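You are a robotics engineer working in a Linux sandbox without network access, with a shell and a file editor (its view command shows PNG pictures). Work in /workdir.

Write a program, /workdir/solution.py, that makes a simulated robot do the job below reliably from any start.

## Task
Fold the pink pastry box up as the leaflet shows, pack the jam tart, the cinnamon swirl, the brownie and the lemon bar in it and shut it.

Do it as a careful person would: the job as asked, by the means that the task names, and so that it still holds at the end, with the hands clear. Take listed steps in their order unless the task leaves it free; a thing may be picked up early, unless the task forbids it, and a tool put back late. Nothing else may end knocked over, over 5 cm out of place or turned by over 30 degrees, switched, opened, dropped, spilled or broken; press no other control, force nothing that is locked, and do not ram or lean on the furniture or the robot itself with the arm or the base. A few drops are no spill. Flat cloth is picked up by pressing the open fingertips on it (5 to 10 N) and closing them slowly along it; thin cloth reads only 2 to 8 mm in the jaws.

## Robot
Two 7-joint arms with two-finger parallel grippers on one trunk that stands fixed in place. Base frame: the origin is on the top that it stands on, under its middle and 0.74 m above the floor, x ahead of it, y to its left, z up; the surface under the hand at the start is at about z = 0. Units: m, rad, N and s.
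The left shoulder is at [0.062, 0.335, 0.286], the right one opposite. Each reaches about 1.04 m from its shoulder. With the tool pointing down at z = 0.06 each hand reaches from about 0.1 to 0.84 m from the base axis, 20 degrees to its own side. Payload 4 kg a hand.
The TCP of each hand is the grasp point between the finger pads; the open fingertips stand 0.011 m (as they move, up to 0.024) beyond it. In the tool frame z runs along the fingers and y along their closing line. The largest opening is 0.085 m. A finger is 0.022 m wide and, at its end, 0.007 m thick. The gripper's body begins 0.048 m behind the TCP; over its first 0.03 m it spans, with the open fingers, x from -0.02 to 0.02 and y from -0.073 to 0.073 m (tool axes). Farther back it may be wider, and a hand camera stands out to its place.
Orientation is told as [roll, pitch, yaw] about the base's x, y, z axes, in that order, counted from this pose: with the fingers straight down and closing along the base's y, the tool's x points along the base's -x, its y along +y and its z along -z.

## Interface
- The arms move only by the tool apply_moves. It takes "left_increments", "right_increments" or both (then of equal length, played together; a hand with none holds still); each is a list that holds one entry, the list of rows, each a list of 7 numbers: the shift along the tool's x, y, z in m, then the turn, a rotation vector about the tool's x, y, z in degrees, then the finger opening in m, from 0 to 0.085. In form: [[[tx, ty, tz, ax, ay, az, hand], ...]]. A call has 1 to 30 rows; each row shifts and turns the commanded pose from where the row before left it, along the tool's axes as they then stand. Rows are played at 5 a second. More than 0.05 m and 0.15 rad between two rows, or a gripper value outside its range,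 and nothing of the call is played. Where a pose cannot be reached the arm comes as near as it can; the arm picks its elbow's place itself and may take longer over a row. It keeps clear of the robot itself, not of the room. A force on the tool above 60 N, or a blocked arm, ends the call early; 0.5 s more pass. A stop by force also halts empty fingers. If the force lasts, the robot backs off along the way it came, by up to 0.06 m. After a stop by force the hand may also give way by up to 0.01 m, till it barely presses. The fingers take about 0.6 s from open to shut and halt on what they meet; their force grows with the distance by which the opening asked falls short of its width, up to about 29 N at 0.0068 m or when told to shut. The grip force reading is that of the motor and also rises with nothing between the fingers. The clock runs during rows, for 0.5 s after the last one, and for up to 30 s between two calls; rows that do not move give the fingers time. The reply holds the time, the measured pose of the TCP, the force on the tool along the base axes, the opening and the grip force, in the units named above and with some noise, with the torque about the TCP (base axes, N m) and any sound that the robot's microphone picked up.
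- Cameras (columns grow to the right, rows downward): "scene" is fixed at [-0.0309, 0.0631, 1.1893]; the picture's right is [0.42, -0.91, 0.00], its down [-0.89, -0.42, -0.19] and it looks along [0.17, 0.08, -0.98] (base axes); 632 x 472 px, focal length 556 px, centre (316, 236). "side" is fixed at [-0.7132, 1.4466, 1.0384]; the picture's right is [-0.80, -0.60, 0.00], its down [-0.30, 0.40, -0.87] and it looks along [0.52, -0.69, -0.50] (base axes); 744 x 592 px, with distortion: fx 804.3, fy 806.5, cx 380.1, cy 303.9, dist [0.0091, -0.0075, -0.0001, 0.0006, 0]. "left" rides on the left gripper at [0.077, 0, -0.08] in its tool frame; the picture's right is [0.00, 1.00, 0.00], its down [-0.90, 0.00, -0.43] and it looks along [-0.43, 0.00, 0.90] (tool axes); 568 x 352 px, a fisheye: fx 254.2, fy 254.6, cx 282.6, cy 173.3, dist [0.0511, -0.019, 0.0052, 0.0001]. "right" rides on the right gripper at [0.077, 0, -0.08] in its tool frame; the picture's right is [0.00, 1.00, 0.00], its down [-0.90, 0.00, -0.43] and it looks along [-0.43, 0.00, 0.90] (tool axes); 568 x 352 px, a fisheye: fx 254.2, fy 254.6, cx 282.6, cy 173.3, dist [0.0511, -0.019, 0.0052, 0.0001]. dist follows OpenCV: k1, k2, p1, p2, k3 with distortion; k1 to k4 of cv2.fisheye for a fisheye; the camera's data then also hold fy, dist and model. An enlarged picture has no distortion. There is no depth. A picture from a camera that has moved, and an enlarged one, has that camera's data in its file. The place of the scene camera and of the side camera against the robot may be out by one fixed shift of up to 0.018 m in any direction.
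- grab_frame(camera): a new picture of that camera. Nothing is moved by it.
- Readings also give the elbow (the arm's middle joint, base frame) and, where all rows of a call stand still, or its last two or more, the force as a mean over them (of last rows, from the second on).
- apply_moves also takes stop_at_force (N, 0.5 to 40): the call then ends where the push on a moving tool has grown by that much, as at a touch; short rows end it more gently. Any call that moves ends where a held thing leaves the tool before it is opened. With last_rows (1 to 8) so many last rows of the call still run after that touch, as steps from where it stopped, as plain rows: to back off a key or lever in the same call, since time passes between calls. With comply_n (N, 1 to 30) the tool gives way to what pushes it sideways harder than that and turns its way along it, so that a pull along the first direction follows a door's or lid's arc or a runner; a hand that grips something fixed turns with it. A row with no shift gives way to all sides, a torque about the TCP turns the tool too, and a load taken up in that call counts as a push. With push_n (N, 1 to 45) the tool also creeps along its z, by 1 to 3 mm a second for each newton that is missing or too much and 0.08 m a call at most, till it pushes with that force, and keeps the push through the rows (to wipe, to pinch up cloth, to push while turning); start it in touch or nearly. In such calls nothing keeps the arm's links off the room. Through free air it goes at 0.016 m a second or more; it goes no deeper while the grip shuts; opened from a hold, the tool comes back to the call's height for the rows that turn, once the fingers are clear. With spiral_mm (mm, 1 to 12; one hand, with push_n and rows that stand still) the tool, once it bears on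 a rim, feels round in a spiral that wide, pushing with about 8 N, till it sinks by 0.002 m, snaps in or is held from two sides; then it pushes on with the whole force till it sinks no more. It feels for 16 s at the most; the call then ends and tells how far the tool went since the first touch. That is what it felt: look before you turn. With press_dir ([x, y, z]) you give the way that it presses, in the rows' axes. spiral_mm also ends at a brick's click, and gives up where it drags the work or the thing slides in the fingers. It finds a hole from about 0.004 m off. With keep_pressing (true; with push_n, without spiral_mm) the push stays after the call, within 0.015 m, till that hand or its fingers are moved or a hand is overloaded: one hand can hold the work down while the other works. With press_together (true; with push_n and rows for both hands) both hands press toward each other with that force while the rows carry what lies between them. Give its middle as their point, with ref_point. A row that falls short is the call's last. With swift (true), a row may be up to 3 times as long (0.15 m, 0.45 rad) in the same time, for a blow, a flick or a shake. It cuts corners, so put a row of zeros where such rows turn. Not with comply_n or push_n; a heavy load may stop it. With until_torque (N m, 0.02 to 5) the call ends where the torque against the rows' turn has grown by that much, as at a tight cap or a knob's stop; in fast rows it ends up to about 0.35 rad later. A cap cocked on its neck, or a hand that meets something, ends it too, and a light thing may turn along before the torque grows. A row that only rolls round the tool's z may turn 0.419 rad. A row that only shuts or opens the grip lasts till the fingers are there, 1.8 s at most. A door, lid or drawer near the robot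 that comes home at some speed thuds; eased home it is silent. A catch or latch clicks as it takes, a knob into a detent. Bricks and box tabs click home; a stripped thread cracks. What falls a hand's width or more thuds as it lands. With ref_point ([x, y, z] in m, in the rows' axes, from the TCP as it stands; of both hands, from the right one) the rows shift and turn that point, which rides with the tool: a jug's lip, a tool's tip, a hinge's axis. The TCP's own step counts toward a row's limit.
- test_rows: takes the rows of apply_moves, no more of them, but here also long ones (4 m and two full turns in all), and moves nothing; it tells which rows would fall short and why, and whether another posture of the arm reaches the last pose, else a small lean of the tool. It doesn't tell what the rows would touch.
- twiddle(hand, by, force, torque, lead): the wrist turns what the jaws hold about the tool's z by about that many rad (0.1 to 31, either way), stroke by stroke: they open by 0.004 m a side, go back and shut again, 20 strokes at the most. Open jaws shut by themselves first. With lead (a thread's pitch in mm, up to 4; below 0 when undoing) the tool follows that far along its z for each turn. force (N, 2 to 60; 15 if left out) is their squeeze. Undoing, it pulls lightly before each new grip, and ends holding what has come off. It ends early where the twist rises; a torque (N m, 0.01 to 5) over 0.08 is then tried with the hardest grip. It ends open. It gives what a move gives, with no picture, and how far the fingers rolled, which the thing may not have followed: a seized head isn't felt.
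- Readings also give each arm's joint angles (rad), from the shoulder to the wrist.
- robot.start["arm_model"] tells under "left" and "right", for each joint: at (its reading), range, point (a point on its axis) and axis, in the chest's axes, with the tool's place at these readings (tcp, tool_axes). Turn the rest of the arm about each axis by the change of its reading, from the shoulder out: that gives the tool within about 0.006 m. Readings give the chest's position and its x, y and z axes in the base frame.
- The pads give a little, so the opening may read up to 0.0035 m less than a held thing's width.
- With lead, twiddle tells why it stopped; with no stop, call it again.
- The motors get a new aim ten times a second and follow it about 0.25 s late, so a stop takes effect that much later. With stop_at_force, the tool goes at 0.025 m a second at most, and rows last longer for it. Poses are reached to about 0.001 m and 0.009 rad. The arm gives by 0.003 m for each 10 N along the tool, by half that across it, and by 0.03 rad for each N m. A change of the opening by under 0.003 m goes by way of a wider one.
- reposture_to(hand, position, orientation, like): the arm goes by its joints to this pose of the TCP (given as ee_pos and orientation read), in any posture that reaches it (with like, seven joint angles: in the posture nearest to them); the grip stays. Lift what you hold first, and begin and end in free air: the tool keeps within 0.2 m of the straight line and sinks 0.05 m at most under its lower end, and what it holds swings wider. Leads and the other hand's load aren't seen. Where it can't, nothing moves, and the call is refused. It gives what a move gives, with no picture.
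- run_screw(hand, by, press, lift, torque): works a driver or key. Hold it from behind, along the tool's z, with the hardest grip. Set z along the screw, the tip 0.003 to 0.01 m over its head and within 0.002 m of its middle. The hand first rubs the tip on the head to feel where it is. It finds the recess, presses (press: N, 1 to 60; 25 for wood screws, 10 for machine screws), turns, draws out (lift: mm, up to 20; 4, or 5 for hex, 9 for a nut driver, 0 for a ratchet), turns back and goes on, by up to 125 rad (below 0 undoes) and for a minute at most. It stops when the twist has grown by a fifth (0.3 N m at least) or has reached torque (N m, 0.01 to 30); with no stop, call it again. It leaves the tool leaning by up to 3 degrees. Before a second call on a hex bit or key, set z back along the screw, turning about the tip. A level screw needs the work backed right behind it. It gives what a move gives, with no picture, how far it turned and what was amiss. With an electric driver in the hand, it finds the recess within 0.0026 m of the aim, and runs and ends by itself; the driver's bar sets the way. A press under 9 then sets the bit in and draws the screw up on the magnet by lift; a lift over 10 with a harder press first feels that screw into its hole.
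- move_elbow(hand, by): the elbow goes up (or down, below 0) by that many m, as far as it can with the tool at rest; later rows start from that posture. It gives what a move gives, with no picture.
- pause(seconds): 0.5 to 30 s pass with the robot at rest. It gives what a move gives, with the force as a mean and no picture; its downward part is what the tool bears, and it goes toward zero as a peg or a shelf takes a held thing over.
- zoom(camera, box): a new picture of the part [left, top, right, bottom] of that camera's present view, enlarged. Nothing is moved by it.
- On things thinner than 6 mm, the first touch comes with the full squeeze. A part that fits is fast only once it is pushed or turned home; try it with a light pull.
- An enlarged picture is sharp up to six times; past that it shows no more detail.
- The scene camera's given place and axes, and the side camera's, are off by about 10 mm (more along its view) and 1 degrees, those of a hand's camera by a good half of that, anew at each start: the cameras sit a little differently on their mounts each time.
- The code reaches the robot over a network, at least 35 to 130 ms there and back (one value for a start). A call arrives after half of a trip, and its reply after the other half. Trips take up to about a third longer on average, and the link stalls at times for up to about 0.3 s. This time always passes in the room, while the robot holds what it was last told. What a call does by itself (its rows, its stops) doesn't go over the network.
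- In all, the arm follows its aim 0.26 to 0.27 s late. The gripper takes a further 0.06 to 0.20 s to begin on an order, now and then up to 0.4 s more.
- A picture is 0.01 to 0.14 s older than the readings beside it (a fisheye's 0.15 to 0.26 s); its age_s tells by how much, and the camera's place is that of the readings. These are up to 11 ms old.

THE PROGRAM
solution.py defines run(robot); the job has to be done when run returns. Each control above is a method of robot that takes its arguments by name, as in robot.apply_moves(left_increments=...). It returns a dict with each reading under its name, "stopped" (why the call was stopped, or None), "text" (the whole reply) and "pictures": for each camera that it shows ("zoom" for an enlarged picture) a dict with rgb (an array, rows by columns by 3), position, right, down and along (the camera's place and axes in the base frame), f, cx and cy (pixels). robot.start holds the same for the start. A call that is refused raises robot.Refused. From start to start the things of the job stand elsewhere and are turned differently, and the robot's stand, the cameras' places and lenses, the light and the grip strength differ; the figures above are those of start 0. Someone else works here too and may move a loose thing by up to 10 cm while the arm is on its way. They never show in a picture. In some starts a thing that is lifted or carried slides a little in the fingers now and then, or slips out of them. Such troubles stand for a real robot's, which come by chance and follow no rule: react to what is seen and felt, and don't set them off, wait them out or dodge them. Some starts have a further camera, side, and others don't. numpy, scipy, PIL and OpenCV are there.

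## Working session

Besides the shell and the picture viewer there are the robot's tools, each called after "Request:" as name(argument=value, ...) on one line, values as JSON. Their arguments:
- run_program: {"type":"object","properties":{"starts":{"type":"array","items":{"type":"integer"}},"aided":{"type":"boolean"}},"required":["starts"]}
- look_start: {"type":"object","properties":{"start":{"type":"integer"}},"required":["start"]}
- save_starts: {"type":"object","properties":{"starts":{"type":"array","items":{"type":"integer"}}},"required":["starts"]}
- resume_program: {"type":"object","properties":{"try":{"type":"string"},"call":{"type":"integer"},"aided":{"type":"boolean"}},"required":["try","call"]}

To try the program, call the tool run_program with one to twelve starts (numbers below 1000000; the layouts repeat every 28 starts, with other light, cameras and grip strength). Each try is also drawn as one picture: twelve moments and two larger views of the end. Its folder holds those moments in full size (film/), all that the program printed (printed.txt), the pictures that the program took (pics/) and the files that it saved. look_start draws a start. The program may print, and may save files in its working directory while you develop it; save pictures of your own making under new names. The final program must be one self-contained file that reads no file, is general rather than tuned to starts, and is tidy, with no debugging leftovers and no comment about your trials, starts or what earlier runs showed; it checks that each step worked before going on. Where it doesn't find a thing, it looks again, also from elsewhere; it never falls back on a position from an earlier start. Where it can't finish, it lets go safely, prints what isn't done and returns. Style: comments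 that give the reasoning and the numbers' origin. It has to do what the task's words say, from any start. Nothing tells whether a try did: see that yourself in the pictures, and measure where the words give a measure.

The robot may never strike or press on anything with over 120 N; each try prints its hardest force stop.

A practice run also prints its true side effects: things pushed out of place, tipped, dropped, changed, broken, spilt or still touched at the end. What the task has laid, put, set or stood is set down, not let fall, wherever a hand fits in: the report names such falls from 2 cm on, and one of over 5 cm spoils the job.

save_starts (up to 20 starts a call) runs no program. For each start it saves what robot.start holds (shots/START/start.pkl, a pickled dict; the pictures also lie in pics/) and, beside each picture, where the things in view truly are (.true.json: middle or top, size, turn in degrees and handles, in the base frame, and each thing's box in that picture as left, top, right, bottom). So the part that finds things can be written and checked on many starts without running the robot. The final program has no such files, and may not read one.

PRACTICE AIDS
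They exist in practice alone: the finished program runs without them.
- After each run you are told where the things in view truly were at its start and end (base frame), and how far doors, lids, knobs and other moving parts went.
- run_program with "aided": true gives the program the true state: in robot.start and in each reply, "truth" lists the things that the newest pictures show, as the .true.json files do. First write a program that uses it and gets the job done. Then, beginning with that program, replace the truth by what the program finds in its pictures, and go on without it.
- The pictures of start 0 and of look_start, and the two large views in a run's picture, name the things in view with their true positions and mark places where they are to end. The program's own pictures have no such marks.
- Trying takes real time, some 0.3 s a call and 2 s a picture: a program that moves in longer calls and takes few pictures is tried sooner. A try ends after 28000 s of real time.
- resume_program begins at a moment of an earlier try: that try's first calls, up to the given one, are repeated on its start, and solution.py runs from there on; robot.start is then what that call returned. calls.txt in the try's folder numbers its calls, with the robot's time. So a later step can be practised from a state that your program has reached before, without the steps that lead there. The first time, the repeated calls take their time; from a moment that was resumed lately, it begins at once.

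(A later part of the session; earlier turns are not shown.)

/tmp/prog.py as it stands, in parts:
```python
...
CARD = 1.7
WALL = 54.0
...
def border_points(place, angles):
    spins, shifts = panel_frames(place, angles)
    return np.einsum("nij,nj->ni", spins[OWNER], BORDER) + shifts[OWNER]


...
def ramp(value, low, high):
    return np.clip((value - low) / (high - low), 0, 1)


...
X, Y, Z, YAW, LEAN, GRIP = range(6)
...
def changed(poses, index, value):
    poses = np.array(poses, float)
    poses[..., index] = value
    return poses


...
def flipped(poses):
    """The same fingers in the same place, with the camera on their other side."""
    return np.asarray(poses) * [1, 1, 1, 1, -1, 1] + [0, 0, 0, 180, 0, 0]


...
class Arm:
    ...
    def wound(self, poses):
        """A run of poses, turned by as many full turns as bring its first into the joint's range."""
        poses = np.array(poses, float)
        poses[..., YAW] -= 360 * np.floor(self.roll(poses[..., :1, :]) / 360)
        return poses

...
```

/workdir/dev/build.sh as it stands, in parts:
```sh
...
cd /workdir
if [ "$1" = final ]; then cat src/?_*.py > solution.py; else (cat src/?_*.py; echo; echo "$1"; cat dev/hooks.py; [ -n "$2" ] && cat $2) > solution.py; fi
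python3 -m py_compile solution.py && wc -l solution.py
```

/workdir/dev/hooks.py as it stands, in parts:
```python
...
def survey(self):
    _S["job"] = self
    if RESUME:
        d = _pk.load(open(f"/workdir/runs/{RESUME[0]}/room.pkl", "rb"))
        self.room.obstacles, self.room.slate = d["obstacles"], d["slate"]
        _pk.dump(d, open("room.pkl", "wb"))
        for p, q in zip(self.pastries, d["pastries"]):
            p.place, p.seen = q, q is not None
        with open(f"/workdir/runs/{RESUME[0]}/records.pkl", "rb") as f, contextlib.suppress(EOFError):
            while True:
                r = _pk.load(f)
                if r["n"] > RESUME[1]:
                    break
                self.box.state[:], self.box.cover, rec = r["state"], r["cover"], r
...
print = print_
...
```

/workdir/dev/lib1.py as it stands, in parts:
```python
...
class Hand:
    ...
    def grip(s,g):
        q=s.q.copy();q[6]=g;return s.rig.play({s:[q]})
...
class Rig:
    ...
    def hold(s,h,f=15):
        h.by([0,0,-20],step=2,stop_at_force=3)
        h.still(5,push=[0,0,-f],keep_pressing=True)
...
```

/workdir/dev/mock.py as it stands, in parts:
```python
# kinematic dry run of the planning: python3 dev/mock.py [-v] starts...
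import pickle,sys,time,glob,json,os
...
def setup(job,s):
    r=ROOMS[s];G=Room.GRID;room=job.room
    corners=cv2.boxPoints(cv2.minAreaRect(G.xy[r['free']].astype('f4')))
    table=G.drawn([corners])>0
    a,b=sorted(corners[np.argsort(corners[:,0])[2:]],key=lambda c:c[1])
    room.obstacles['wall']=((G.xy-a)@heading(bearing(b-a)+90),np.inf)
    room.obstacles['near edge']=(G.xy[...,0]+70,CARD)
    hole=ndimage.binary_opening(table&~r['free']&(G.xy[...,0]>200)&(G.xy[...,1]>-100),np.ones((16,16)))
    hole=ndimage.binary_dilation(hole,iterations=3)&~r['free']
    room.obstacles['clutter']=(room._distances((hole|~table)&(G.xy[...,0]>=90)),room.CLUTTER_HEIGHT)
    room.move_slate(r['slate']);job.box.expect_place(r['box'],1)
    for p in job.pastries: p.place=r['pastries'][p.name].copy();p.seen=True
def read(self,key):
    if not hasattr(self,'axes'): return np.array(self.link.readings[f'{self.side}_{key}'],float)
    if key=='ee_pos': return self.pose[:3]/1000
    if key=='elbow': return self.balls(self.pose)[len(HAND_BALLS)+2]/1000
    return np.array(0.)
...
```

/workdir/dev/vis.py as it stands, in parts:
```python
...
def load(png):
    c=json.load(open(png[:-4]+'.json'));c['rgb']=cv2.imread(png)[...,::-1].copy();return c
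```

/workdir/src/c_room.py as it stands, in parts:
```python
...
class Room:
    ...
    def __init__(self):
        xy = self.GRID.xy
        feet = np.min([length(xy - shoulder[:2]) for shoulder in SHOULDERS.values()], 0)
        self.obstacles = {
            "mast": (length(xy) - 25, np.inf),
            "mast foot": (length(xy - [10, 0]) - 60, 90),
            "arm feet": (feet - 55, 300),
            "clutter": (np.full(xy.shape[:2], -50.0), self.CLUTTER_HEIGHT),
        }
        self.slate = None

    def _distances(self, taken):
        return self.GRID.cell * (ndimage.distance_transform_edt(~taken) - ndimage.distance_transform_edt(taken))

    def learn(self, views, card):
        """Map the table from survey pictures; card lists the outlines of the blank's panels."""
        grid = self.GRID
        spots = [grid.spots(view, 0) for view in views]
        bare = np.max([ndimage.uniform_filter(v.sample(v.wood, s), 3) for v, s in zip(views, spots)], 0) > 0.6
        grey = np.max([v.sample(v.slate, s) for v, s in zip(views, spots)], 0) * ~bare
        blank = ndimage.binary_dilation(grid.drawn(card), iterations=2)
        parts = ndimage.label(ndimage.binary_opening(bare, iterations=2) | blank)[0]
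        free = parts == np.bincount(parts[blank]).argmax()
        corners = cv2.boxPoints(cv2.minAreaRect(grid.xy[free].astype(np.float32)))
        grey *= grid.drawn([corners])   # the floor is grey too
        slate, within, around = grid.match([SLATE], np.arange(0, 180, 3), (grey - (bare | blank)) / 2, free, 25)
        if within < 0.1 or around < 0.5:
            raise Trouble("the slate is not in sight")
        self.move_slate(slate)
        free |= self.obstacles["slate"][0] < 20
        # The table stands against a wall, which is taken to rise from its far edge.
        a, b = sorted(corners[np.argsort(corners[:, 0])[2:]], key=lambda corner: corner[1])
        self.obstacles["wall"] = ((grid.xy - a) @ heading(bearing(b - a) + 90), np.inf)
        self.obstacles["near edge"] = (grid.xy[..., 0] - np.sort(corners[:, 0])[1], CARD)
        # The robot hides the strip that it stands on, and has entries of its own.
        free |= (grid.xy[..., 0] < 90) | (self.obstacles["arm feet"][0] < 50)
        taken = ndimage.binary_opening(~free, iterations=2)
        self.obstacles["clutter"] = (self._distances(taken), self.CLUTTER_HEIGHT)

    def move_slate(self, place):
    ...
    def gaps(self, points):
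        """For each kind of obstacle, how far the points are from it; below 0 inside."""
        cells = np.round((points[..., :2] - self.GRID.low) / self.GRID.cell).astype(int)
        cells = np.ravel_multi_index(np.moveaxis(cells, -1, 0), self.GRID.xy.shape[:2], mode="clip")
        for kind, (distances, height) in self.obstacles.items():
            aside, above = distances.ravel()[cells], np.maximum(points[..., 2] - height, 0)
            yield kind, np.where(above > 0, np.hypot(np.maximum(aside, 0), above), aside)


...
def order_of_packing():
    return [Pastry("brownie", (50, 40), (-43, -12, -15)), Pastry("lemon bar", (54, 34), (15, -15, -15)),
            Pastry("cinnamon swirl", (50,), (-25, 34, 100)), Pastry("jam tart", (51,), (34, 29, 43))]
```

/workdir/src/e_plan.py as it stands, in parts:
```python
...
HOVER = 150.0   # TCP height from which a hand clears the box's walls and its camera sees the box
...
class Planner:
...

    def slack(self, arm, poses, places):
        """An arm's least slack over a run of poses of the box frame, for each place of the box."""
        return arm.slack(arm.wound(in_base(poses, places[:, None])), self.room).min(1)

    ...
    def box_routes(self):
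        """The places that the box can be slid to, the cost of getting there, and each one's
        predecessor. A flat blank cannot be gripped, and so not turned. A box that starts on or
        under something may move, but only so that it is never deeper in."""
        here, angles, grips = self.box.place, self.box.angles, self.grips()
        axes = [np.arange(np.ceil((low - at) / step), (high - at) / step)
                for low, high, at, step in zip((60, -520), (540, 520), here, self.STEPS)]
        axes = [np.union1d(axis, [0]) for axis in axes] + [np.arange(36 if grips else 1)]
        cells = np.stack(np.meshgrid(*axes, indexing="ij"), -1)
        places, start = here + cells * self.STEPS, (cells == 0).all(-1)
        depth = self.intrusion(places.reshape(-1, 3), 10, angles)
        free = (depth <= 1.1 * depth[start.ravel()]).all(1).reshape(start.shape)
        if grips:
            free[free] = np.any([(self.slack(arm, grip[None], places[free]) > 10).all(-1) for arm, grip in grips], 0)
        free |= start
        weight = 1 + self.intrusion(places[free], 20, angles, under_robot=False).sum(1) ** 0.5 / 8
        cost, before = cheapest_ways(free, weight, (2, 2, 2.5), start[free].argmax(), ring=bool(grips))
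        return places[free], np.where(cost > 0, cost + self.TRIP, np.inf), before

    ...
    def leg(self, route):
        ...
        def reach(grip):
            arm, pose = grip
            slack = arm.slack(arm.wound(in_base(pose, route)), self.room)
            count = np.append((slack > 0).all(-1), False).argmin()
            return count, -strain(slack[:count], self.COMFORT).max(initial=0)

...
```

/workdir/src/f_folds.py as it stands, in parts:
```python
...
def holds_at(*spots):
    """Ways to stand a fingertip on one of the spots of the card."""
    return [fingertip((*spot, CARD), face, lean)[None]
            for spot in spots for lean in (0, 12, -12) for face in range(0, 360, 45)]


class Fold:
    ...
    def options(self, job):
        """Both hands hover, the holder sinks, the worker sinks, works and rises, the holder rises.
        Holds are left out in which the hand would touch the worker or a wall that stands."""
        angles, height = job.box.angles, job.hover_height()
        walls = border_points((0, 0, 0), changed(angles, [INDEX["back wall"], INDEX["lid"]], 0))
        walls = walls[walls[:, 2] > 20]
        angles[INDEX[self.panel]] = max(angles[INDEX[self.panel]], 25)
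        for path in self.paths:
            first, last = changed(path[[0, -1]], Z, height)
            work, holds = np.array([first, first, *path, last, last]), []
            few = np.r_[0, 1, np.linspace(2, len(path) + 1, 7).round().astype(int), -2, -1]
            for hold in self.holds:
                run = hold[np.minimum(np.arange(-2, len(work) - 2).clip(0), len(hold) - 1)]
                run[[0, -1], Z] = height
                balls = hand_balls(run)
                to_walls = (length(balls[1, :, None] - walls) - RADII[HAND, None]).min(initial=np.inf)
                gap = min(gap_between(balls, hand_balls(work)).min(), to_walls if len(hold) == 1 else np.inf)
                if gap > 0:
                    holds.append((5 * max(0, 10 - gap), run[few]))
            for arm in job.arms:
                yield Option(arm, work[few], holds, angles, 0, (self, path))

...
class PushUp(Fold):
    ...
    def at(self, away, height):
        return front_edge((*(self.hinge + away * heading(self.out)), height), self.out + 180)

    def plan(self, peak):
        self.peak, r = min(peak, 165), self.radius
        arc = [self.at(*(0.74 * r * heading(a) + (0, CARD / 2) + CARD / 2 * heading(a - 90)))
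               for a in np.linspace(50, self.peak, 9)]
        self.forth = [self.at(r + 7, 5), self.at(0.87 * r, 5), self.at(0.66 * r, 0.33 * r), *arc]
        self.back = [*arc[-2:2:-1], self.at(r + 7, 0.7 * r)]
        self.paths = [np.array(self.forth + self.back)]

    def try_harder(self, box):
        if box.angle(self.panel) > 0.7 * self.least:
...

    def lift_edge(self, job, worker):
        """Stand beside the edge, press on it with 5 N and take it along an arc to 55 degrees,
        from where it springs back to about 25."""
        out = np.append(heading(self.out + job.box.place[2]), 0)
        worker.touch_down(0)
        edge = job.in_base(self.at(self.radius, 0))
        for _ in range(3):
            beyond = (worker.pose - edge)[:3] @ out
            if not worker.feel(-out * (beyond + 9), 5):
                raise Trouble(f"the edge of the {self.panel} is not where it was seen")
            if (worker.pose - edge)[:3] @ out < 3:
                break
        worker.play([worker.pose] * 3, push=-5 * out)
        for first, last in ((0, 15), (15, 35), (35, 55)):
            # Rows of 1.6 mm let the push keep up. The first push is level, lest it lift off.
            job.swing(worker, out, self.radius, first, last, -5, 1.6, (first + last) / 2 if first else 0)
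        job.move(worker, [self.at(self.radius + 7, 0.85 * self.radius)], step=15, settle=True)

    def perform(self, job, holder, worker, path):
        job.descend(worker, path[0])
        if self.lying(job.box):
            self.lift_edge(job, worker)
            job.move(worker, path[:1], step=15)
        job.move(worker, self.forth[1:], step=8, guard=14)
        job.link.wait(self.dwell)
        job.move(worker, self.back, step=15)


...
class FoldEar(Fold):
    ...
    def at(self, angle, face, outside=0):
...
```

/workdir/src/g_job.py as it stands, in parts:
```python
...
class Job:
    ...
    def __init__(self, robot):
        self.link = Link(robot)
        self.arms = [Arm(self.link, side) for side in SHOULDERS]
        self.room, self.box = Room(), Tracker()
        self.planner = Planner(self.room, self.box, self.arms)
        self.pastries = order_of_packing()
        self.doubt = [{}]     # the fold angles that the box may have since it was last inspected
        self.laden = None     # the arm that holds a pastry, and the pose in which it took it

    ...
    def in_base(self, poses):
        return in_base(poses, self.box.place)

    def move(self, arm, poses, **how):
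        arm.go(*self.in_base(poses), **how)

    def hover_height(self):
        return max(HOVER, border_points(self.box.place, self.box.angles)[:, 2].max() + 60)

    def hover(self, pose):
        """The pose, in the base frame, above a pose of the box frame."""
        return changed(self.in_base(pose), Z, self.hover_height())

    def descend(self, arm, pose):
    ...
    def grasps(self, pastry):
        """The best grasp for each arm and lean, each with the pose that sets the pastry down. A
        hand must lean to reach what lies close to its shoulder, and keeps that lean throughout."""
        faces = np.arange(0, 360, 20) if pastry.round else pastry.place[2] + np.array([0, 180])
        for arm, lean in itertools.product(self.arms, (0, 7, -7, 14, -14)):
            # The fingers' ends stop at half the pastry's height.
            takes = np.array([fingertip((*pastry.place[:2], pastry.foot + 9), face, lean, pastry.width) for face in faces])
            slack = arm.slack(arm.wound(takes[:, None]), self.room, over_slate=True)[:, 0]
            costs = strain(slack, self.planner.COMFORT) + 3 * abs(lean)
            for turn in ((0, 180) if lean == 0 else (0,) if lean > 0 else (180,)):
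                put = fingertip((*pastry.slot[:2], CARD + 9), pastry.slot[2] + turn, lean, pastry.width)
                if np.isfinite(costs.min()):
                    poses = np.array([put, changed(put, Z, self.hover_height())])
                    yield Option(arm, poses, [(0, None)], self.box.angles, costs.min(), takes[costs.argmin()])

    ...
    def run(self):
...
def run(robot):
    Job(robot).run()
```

```bash
cd /workdir && python3 - <<'EOF'
p='src/c_room.py';s=open(p).read()
s=s.replace('''        self.slate = None

''','''        self.slate, self.easel = None, np.zeros(xy.shape[:2])

''')
s=s.replace('''        taken = ndimage.binary_opening(~free, iterations=2)
        self.obstacles["clutter"] = (self._distances(taken), self.CLUTTER_HEIGHT)
''','''        self.set_clutter(ndimage.binary_opening(~free, iterations=2))

    def set_clutter(self, taken):
        """The leaflet's easel faces the robot and leans back by 33 degrees, so in front of it the
        gap grows with the height. Two thirds of that are counted on."""
        distances = self._distances(taken)
        facing = -ndimage.gaussian_filter(distances, 1.5, order=(1, 0)) / self.GRID.cell
        self.obstacles["clutter"], self.easel = (distances, self.CLUTTER_HEIGHT), 0.43 * ramp(facing, 0.3, 1)
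''')
s=s.replace('''            yield kind, np.where''','''            if kind == "clutter":
                aside = aside + self.easel.ravel()[cells] * np.minimum(points[..., 2], height)
            yield kind, np.where''')
s=s.replace('''self.obstacles["near edge"] = (grid.xy[..., 0] - np.sort(corners[:, 0])[1], CARD)''','''# A panel's width of card may overhang the near edge.
        self.obstacles["near edge"] = (grid.xy[..., 0] - np.sort(corners[:, 0])[1] + WALL, CARD)''')
open(p,'w').write(s)
p='dev/mock.py';s=open(p).read()
s=s.replace("room.obstacles['clutter']=(room._distances((hole|~table)&(G.xy[...,0]>=90)),room.CLUTTER_HEIGHT)","room.set_clutter((hole|~table)&(G.xy[...,0]>=90))").replace("G.xy[...,0]+70,CARD","G.xy[...,0]+70+WALL,CARD")
open(p,'w').write(s)
p='dev/hooks.py';s=open(p).read()
s=s.replace('''        _pk.dump(d, open''','''        self.room.set_clutter(d["obstacles"]["clutter"][0] < 0)
        _pk.dump(d, open''')
open(p,'w').write(s)
p='src/f_folds.py';s=open(p).read()
s=s.replace("for lean in (0, 12, -12) for face","for lean in (0, 12, -12, 22, -22) for face")
s=s.replace("holds.append((5 * max(0, 10 - gap), run[few]))","holds.append((5 * max(0, 10 - gap) + 8 * max(0, abs(hold[0, LEAN]) - 12), run[few]))")
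s=s.replace("        self.paths = [np.array(self.forth + self.back)]\n\n    def try_harder","        path = np.array(self.forth + self.back)\n        self.paths = [path, flipped(path)]\n\n    def try_harder")
s=s.replace('''        self.paths = [np.array(self.forth + self.back)]

    def lying''','''        path = np.array(self.forth + self.back)
        self.paths = [path, flipped(path)]

    def lying''')
s=s.replace('''        job.move(worker, [self.at(self.radius + 7, 0.85 * self.radius)], step=15, settle=True)
''','''        job.move(worker, [changed(start, Z, start[Z] + 0.8 * self.radius)], step=15, settle=True)
''').replace("def lift_edge(self, job, worker):","def lift_edge(self, job, worker, start):").replace("self.lift_edge(job, worker)","self.lift_edge(job, worker, path[0])")
s=s.replace("job.move(worker, self.forth[1:], step=8, guard=14)","job.move(worker, path[1:len(self.forth)], step=8, guard=14)").replace("job.move(worker, self.back, step=15)","job.move(worker, path[len(self.forth):], step=15)")
open(p,'w').write(s)
p='src/e_plan.py';s=open(p).read()
s=s.replace("(self.slack(arm, grip[None], places[free]) > 10)","(self.slack(arm, self.from_above(grip), places[free]) > 10)")
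s=s.replace('''            slack = arm.slack(arm.wound(in_base(pose, route)), self.room)
''','''            runs = arm.wound(in_base(self.from_above(pose)[:, None], route))
            slack = arm.slack(runs, self.room).min(0)
''')
s=s.replace('''    def slack(self, arm, poses, places):''','''    def hover_height(self):
        return max(HOVER, border_points(self.box.place, self.box.angles)[:, 2].max() + 60)

    def from_above(self, pose):
        return np.array([pose, changed(pose, Z, self.hover_height())])

    def slack(self, arm, poses, places):''')
open(p,'w').write(s)
p='src/g_job.py';s=open(p).read()
s=s.replace('''    def hover_height(self):
        return max(HOVER, border_points(self.box.place, self.box.angles)[:, 2].max() + 60)

''','')
s=s.replace("        self.pastries = order_of_packing()\n","        self.hover_height = self.planner.hover_height\n        self.pastries = order_of_packing()\n")
s=s.replace('''                    poses = np.array([put, changed(put, Z, self.hover_height())])
''','''                    poses = self.planner.from_above(put)
''')
open(p,'w').write(s)
EOF
export OMP_NUM_THREADS=1; (python3 dev/mock.py -v 9 26 > /tmp/m1.txt 2>&1 &  python3 dev/mock.py 21 23 > /tmp/m2.txt 2>&1; wait); cut -c1-160 /tmp/m1.txt | grep -v "^   take" | head -50; cut -c1-220 /tmp/m2.txt
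python3 -c "
import pickle;r=pickle.load(open('dev/rooms0.pkl','rb'));print(r[27]['pastries'],r[27]['slate'])"
```

```text
--- 9
   right side r [360.   0.] [-64.   6. 315.  22.] [ 163.  117. -107.] [ 263.  177. -107.] 0.8s
   right side r [360.   0.] [-64.   6. 315.  22.] [ 201.  136. -107.] [ 261.  176. -107.] 0.6s
   right side r [360.   0.] [-64.   6. 315.  22.] [ 259.  175. -107.] stay 0.3s
   left side l [360.   0.] [ 47.  -0. 180.  12.] [ 259.  175. -107.] [ 319.  215. -147.] 1.4s
   left side l [360.   0.] [ 47.  -0. 180.  12.] [ 319.  215. -147.] stay 0.0s
   right front ear r [  0. -12.] [-21.  54. 225.  12.] [ 319.  215. -147.] [259. 195. -67.] 4.6s
   right front ear r [  0. -12.] [-21.  54. 225.  12.] [259. 195. -67.] stay 0.3s
   left front ear l [180. -12.] [ 25.  55. 270.  12.] [259. 195. -67.] [ 339.   -5. -147.] 2.9s
   left front ear l [180. -12.] [ 25.  55. 270.  12.] [ 339.   -5. -147.] stay 0.2s
   front wall l [270.   0.] [  0.  60. 270.  12.] [ 339.   -5. -147.] [ 399.   -5. -167.] 2.0s
   front wall l [270.   0.] [  0.  60. 270.  12.] [ 399.   -5. -167.] stay 0.1s
   front wall l [0. 0.] [ -4.  59. 315.  12.] [ 399.   -5. -167.] stay 0.1s
   right back ear r [0. 0.] [-22. -30.  90.  12.] [ 399.   -5. -167.] stay 0.2s
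   left back ear r [270.   0.] [ 22. -30.  90.  12.] [ 399.   -5. -167.] [ 399. -145. -197.] 4.0s
   left back ear r [270.   0.] [ 22. -30.  90.  12.] [ 399. -145. -197.] stay 0.1s
   flap r [270.   0.] [  5. 160. 180.  12.] [ 399. -145. -197.] [ 399.  -45. -177.] 3.3s
   flap r [270.   0.] [ -4. 156.  45.  12.] [ 399.  -45. -177.] stay 0.0s
   back wall r [0. 0.] [ 25. -30. 270. -12.] [ 399.  -45. -177.] stay 0.1s
   left wing r [360.   0.] [ 55. 185. 270. -12.] [ 399.  -45. -177.] [ 419. -145. -207.] 6.7s
   left wing r [360.   0.] [ 55. 185.  90.  12.] [ 419. -145. -207.] stay 0.3s
   right wing r [180.   0.] [-47. 190.   0.  12.] [ 419. -145. -207.] [239. 115. -77.] 4.2s
   right wing r [180.   0.] [-47. 190.   0.  12.] [239. 115. -77.] stay 0.0s
   flap l [270.   0.] [  5. 140. 180.  12.] [239. 115. -77.] [179. 115. -57.] 2.7s
   flap l [270.   0.] [  5. 140. 180.  12.] [179. 115. -57.] stay 0.0s
   lid l [-90.  12.] [ -0. -78.  90.  12.] [319.  75. -47.] [399. -25.  -7.] 2.7s
   lid l [-90.  12.] [ -0. -78.  90.  12.] [399. -25.  -7.] stay 0.0s
The box is folded, packed and shut.
    {'rows': 2991, 'calls': 407, 'pics': 106, 'moves': 13} 59s ['right side: arms -39', 'right side: arms -41']
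--- 26
   right side l [180.   0.] [-42.  -5.  90.  12.] [168. 150.  47.] [188.  70.  47.] 0.6s
   right side l [180.   0.] [-58.  -5.  90.  12.] [187.  73.  47.] stay 0.2s
   left side r [360.   0.] [ 47.  -0. 180.  12.] [187.  73.  47.] [227. 173.  17.] 2.2s
   left side r [360.   0.] [ 47.  -0. 180.  12.] [227. 173.  17.] stay 0.0s
   left front ear r [ 0. 12.] [ 41.  54. 315.  12.] [227. 173.  17.] [367.  53.  77.] 2.4s
   left front ear r [ 0. 12.] [ 41.  54. 315.  12.] [367.  53.  77.] stay 0.3s
   right front ear l [-180.   12.] [-50.  50. 180. -12.] [367.  53.  77.] [287.  93.  27.] 1.7s
   right front ear l [-180.   12.] [-50.  50. 180. -12.] [287.  93.  27.] stay 0.1s
   front wall r [90.  0.] [  5.  55. 180.  12.] [287.  93.  27.] stay 0.1s
   front wall r [180.   0.] [ -4.  59. 315.  12.] [287.  93.  27.] [327.  33.  57.] 1.4s
   front wall r [180.   0.] [ -4.  59. 315.  12.] [327.  33.  57.] stay 0.1s
   left back ear l [0. 0.] [ 22. -30.  90.  12.] [327.  33.  57.] stay 0.2s
   right back ear l [0. 0.] [-22. -30.  90.  12.] [327.  33.  57.] stay 0.2s
   flap l [270.   0.] [ -4. 156.  45.  12.] [327.  33.  57.] [507.  33.  87.] 2.4s
   flap l [270.   0.] [ -4. 156.  45.  12.] [507.  33.  87.] stay 0.0s
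   back wall l [0. 0.] [-25. -30.  90.  12.] [507.  33.  87.] [407. -47.  67.] 1.8s
   back wall l [0. 0.] [-25. -30.  90.  12.] [407. -47.  67.] stay 0.0s
   right wing l [180.   0.] [-55. 185.  90.  12.] [407. -47.  67.] stay 0.2s
   left wing r [360.   0.] [ 47. 190. 180.  12.] [407. -47.  67.] [267. 153. 187.] 2.3s
   left wing r [360.   0.] [ 47. 190. 180.  12.] [267. 113. 187.] stay 0.0s
--- 21 The box is folded, packed and shut.
    {'rows': 2764, 'calls': 362, 'pics': 94, 'moves': 6} 53s ['flap: clutter -19']
--- 23 The box is folded, packed and shut.
    {'rows': 2937, 'calls': 392, 'pics': 102, 'moves': 10} 41s []
{'brownie': array([   6., -193.,   90.]), 'lemon bar': array([  15., -111.,    2.]), 'jam tart': array([  99., -208.,   82.]), 'cinnamon swirl': array([ 106., -125.,  122.])} [  57. -160.   82.]
```

```bash
cd /workdir && ls -la src dev && wc -l src/*.py dev/hooks.py && cat src/a_geo.py
```

```text
dev:
total 2832
drwxr-xr-x 3 agent agent    4096 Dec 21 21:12 .
drwxr-xr-x 9 agent agent    4096 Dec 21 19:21 ..
-rwxr-xr-x 1 agent agent     279 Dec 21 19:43 build.sh
-rw-r--r-- 1 agent agent    1382 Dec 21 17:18 e1.py
-rw-r--r-- 1 agent agent     554 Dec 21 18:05 e10.py
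-rw-r--r-- 1 agent agent     759 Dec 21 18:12 e11.py
-rw-r--r-- 1 agent agent    1588 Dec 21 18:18 e12.py
-rw-r--r-- 1 agent agent    1080 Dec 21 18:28 e13.py
-rw-r--r-- 1 agent agent    1966 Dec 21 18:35 e14.py
-rw-r--r-- 1 agent agent    2198 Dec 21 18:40 e15.py
-rw-r--r-- 1 agent agent    3248 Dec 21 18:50 e16.py
-rw-r--r-- 1 agent agent    2732 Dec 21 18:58 e17.py
-rw-r--r-- 1 agent agent    1554 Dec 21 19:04 e18.py
-rw-r--r-- 1 agent agent    1161 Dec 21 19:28 e19.py
-rw-r--r-- 1 agent agent     760 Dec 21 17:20 e2.py
-rw-r--r-- 1 agent agent    1051 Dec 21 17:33 e3.py
-rw-r--r-- 1 agent agent     452 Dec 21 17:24 e3a.py
-rw-r--r-- 1 agent agent    1468 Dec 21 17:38 e4.py
-rw-r--r-- 1 agent agent    1122 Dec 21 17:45 e5.py
-rw-r--r-- 1 agent agent    1565 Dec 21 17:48 e6.py
-rw-r--r-- 1 agent agent     661 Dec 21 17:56 e7.py
-rw-r--r-- 1 agent agent     796 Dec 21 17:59 e8.py
-rw-r--r-- 1 agent agent     531 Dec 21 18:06 e9.py
-rw-r--r-- 1 agent agent    1057 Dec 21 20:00 gaps.py
-rw-r--r-- 1 agent agent    9063 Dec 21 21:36 hooks.py
-rwxr-xr-x 1 agent agent      44 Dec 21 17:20 last.sh
-rw-r--r-- 1 agent agent    1832 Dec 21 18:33 layout.py
-rw-r--r-- 1 agent agent    2062 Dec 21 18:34 layout2.py
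-rw-r--r-- 1 agent agent    1829 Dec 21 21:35 lib.py
-rw-r--r-- 1 agent agent    5295 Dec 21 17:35 lib0.py
-rw-r--r-- 1 agent agent   10695 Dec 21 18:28 lib1.py
-rwxr-xr-x 1 agent agent      83 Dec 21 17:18 mk.sh
-rw-r--r-- 1 agent agent    4257 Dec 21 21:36 mock.py
-rw-r--r-- 1 agent agent     549 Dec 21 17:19 mont.py
-rw-r--r-- 1 agent agent     708 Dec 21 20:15 recs.py
-rw-r--r-- 1 agent agent    1621 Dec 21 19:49 rooms.py
-rw-r--r-- 1 agent agent 2699747 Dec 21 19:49 rooms0.pkl
-rw-r--r-- 1 agent agent     807 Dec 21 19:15 s1.py
-rwxr-xr-x 1 agent agent     322 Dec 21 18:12 show.sh
drwxr-xr-x 2 agent agent    4096 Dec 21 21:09 src_044
-rw-r--r-- 1 agent agent    1133 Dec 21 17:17 vis.py
-rw-r--r-- 1 agent agent    1466 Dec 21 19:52 x1.py
-rw-r--r-- 1 agent agent     561 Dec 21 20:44 x2.py

src:
total 112
drwxr-xr-x 2 agent agent  4096 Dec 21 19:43 .
drwxr-xr-x 9 agent agent  4096 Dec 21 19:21 ..
-rw-r--r-- 1 agent agent  7756 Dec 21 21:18 a_geo.py
-rw-r--r-- 1 agent agent 16582 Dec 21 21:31 b_view.py
-rw-r--r-- 1 agent agent  6395 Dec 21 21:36 c_room.py
-rw-r--r-- 1 agent agent 11350 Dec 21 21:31 d_arm.py
-rw-r--r-- 1 agent agent 14060 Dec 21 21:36 e_plan.py
-rw-r--r-- 1 agent agent 17345 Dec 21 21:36 f_folds.py
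-rw-r--r-- 1 agent agent 16398 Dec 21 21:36 g_job.py
  204 src/a_geo.py
  300 src/b_view.py
  119 src/c_room.py
  246 src/d_arm.py
  250 src/e_plan.py
  339 src/f_folds.py
  340 src/g_job.py
  241 dev/hooks.py
 2039 total
"""Fold the pink pastry box as its leaflet shows, pack four pastries and shut it.

Lengths are in mm and angles in degrees, except where the robot's interface is called.

The box frame has its origin under the middle of the base panel, u to the right and v toward
the lid. Every fold is written in that frame, for a holder hand, which pins the box to the
table, and a worker hand. A planner finds a place on the table where both hands can do the
fold, and the box is slid there first. The hand cameras measure the box before and after
every fold.
"""
import collections
import contextlib
import copy
import itertools

import cv2
import numpy as np
from scipy import ndimage
from scipy.sparse import coo_matrix
from scipy.sparse.csgraph import dijkstra
from scipy.spatial.transform import Rotation


class Trouble(Exception):
    """Something went other than planned; the step in hand may be tried again."""


class OutOfReach(Trouble):
    """An arm cannot do it from here; the box has to stand elsewhere."""


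class GiveUp(Exception):
    """The job cannot be finished."""


# ---------------------------------------------------------------------------- geometry

UP = np.array([0.0, 0.0, 1.0])


def rotation(vector):
    """Matrices for rotation vectors given in degrees; any leading dimensions."""
    vector = np.asarray(vector, float)
    flat = Rotation.from_rotvec(np.radians(vector.reshape(-1, 3))).as_matrix()
    return flat.reshape(vector.shape + (3,))


def heading(angle):
    """Unit vectors in the plane."""
    angle = np.radians(angle)
    return np.stack([np.cos(angle), np.sin(angle)], -1)


def bearing(vector):
    vector = np.asarray(vector)
    return np.degrees(np.arctan2(vector[..., 1], vector[..., 0]))


def wrap(angle):
    return (angle + 180) % 360 - 180


def length(vector):
    return np.linalg.norm(vector, axis=-1)


def turned(points, angle):
    """Points (x, y, ...) turned about the vertical; further columns are kept."""
    points = np.asarray(points, float)
    c, s = np.cos(np.radians(angle)), np.sin(np.radians(angle))
    x, y = points[..., 0], points[..., 1]
    out = np.empty(np.broadcast(x, c).shape + points.shape[-1:])
    out[...] = points
    out[..., 0], out[..., 1] = c * x - s * y, s * x + c * y
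    return out


def placed(points, place):
    """Points of a frame that stands at place = (x, y, yaw), told in the base frame."""
    place = np.asarray(place, float)
    out = turned(points, place[..., 2])
    out[..., :2] += place[..., :2]
    return out


def local(points, place):
    """The inverse of placed, for one place."""
    out = np.array(points, float)
    out[..., :2] -= place[:2]
    return turned(out, -place[2])


def rectangle(width, depth):
    return np.array([[-1, -1], [1, -1], [1, 1], [-1, 1]]) * [width / 2, depth / 2]


def along_outline(corners, spacing):
    """Evenly spaced points on the sides of a polygon, with the number of each one's side."""
    points, sides = [], []
    for side, (a, b) in enumerate(zip(corners, np.roll(corners, -1, 0))):
        count = max(1, int(length(b - a) / spacing))
        points.append(a + np.outer((np.arange(count) + 0.5) / count, b - a))
        sides += [side] * count
    return np.vstack(points), np.array(sides)


# ---------------------------------------------------------------------------- the box

CARD = 1.7
WALL = 54.0


def mirrored(corners):
    return [(-u, v) for u, v in corners]


def symmetric(right_half):
    """A panel from the corners of its right half; its first side is the crease."""
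    return mirrored(right_half[:1]) + right_half + mirrored(right_half[:0:-1])


# The die cut, measured in rectified close-ups of the flat blank: name -> (the panel that it
# hangs on, its corners). Each outline begins with the crease. An angle of 0 is flat, 90 is
# the leaflet's finished fold. Parents come before their children. The base's own angle is its
# tilt about the back crease, for the tray rears up when the lid is pressed to the table.
SIDE = [(81, -64.5), (81, 64.5), (135, 64.5), (135, -64.5)]
BACK_EAR = [(83, 64.5), (135, 64.5), (135, 102), (125, 122.5), (83, 122.5)]
FRONT_EAR = [(u, -v) for u, v in BACK_EAR]
WING = [(77.6, 126), (77.6, 243), (123, 225), (123, 177), (117, 155), (101, 135)]
PANELS = {
    "base": (None, symmetric([(81, 67), (81, -67)])),
    "right side": ("base", SIDE),
    "left side": ("base", mirrored(SIDE)),
    "right front ear": ("right side", FRONT_EAR),
    "left front ear": ("left side", mirrored(FRONT_EAR)),
    "front wall": ("base", symmetric([(81, -67), (81, -121)])),
    "wall top": ("front wall", symmetric([(79, -121), (79, -126)])),
    "inner wall": ("wall top", symmetric([(79, -126), (77.5, -179.5)])),
    "right back ear": ("right side", BACK_EAR),
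    "left back ear": ("left side", mirrored(BACK_EAR)),
    "back wall": ("base", symmetric([(81, 67), (81, 121)])),
    "lid": ("back wall", symmetric([(77.6, 121), (77.6, 248)])),
    "right wing": ("lid", WING),
    "left wing": ("lid", mirrored(WING)),
    "flap": ("lid", symmetric([(75, 248), (61, 294)])),
}
NAMES = list(PANELS)
INDEX = {name: i for i, name in enumerate(NAMES)}


class Panel:
    """One flat piece of the blank, with sample points along its border."""

    def __init__(self, name):
        parent, corners = PANELS[name]
        self.parent = INDEX.get(parent)
        self.corners = np.array([(u, v, CARD / 2) for u, v in corners])
        middle = self.corners.mean(0)
        sides = np.roll(self.corners, -1, 0) - self.corners
        sides /= length(sides)[:, None]
        normals = np.cross(sides, UP)
        self.normals = normals * np.sign(((self.corners - middle) * normals).sum(1))[:, None]
        # The axis is signed so that a positive angle lifts the panel off the table.
        self.axis = np.cross(UP, self.normals[0])
        self.border, side = along_outline(self.corners, 6)
        self.outward, self.tangent = self.normals[side], sides[side]
        self.cut = side > 0

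    def covers(self, points, inset):
        return (((points[..., None, :] - self.corners) * self.normals).sum(-1) < -inset).all(-1)


PIECES = [Panel(name) for name in NAMES]
for piece, other in itertools.permutations(PIECES, 2):
    piece.cut &= ~other.covers(piece.border + 0.5 * piece.outward, 0)
OWNER = np.concatenate([np.full(len(p.border), i) for i, p in enumerate(PIECES)])
BORDER, OUTWARD, TANGENT, CUT = (np.concatenate([getattr(p, key) for p in PIECES])
                                 for key in ("border", "outward", "tangent", "cut"))


def panel_frames(place, angles):
    """Rotation and shift that take each panel from the flat pattern to where it is."""
    turns = rotation([p.axis * a for p, a in zip(PIECES, angles)])
    table, frames = (rotation(UP * place[2]), np.array([place[0], place[1], 0.0])), []
    for piece, turn in zip(PIECES, turns):
        spin, shift = table if piece.parent is None else frames[piece.parent]
        frames.append((spin @ turn, shift + spin @ (piece.corners[0] - turn @ piece.corners[0])))
    return tuple(np.array(part) for part in zip(*frames))


def border_points(place, angles):
    spins, shifts = panel_frames(place, angles)
    return np.einsum("nij,nj->ni", spins[OWNER], BORDER) + shifts[OWNER]


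def first_hit(frames, eye, rays):
    """How far along each ray from eye the card is met, in ray lengths; inf where it is not."""
    nearest = np.full(len(rays), np.inf)
    for piece, spin, shift in zip(PIECES, *frames):
        start, way = (eye - shift) @ spin, rays @ spin
        reach = (CARD / 2 - start[2]) / np.where(abs(way[:, 2]) < 1e-9, 1e-9, way[:, 2])
        hit = (reach > 0) & piece.covers(start + reach[:, None] * way, -0.3)
        nearest[hit] = np.minimum(nearest, reach)[hit]
    return nearest
```

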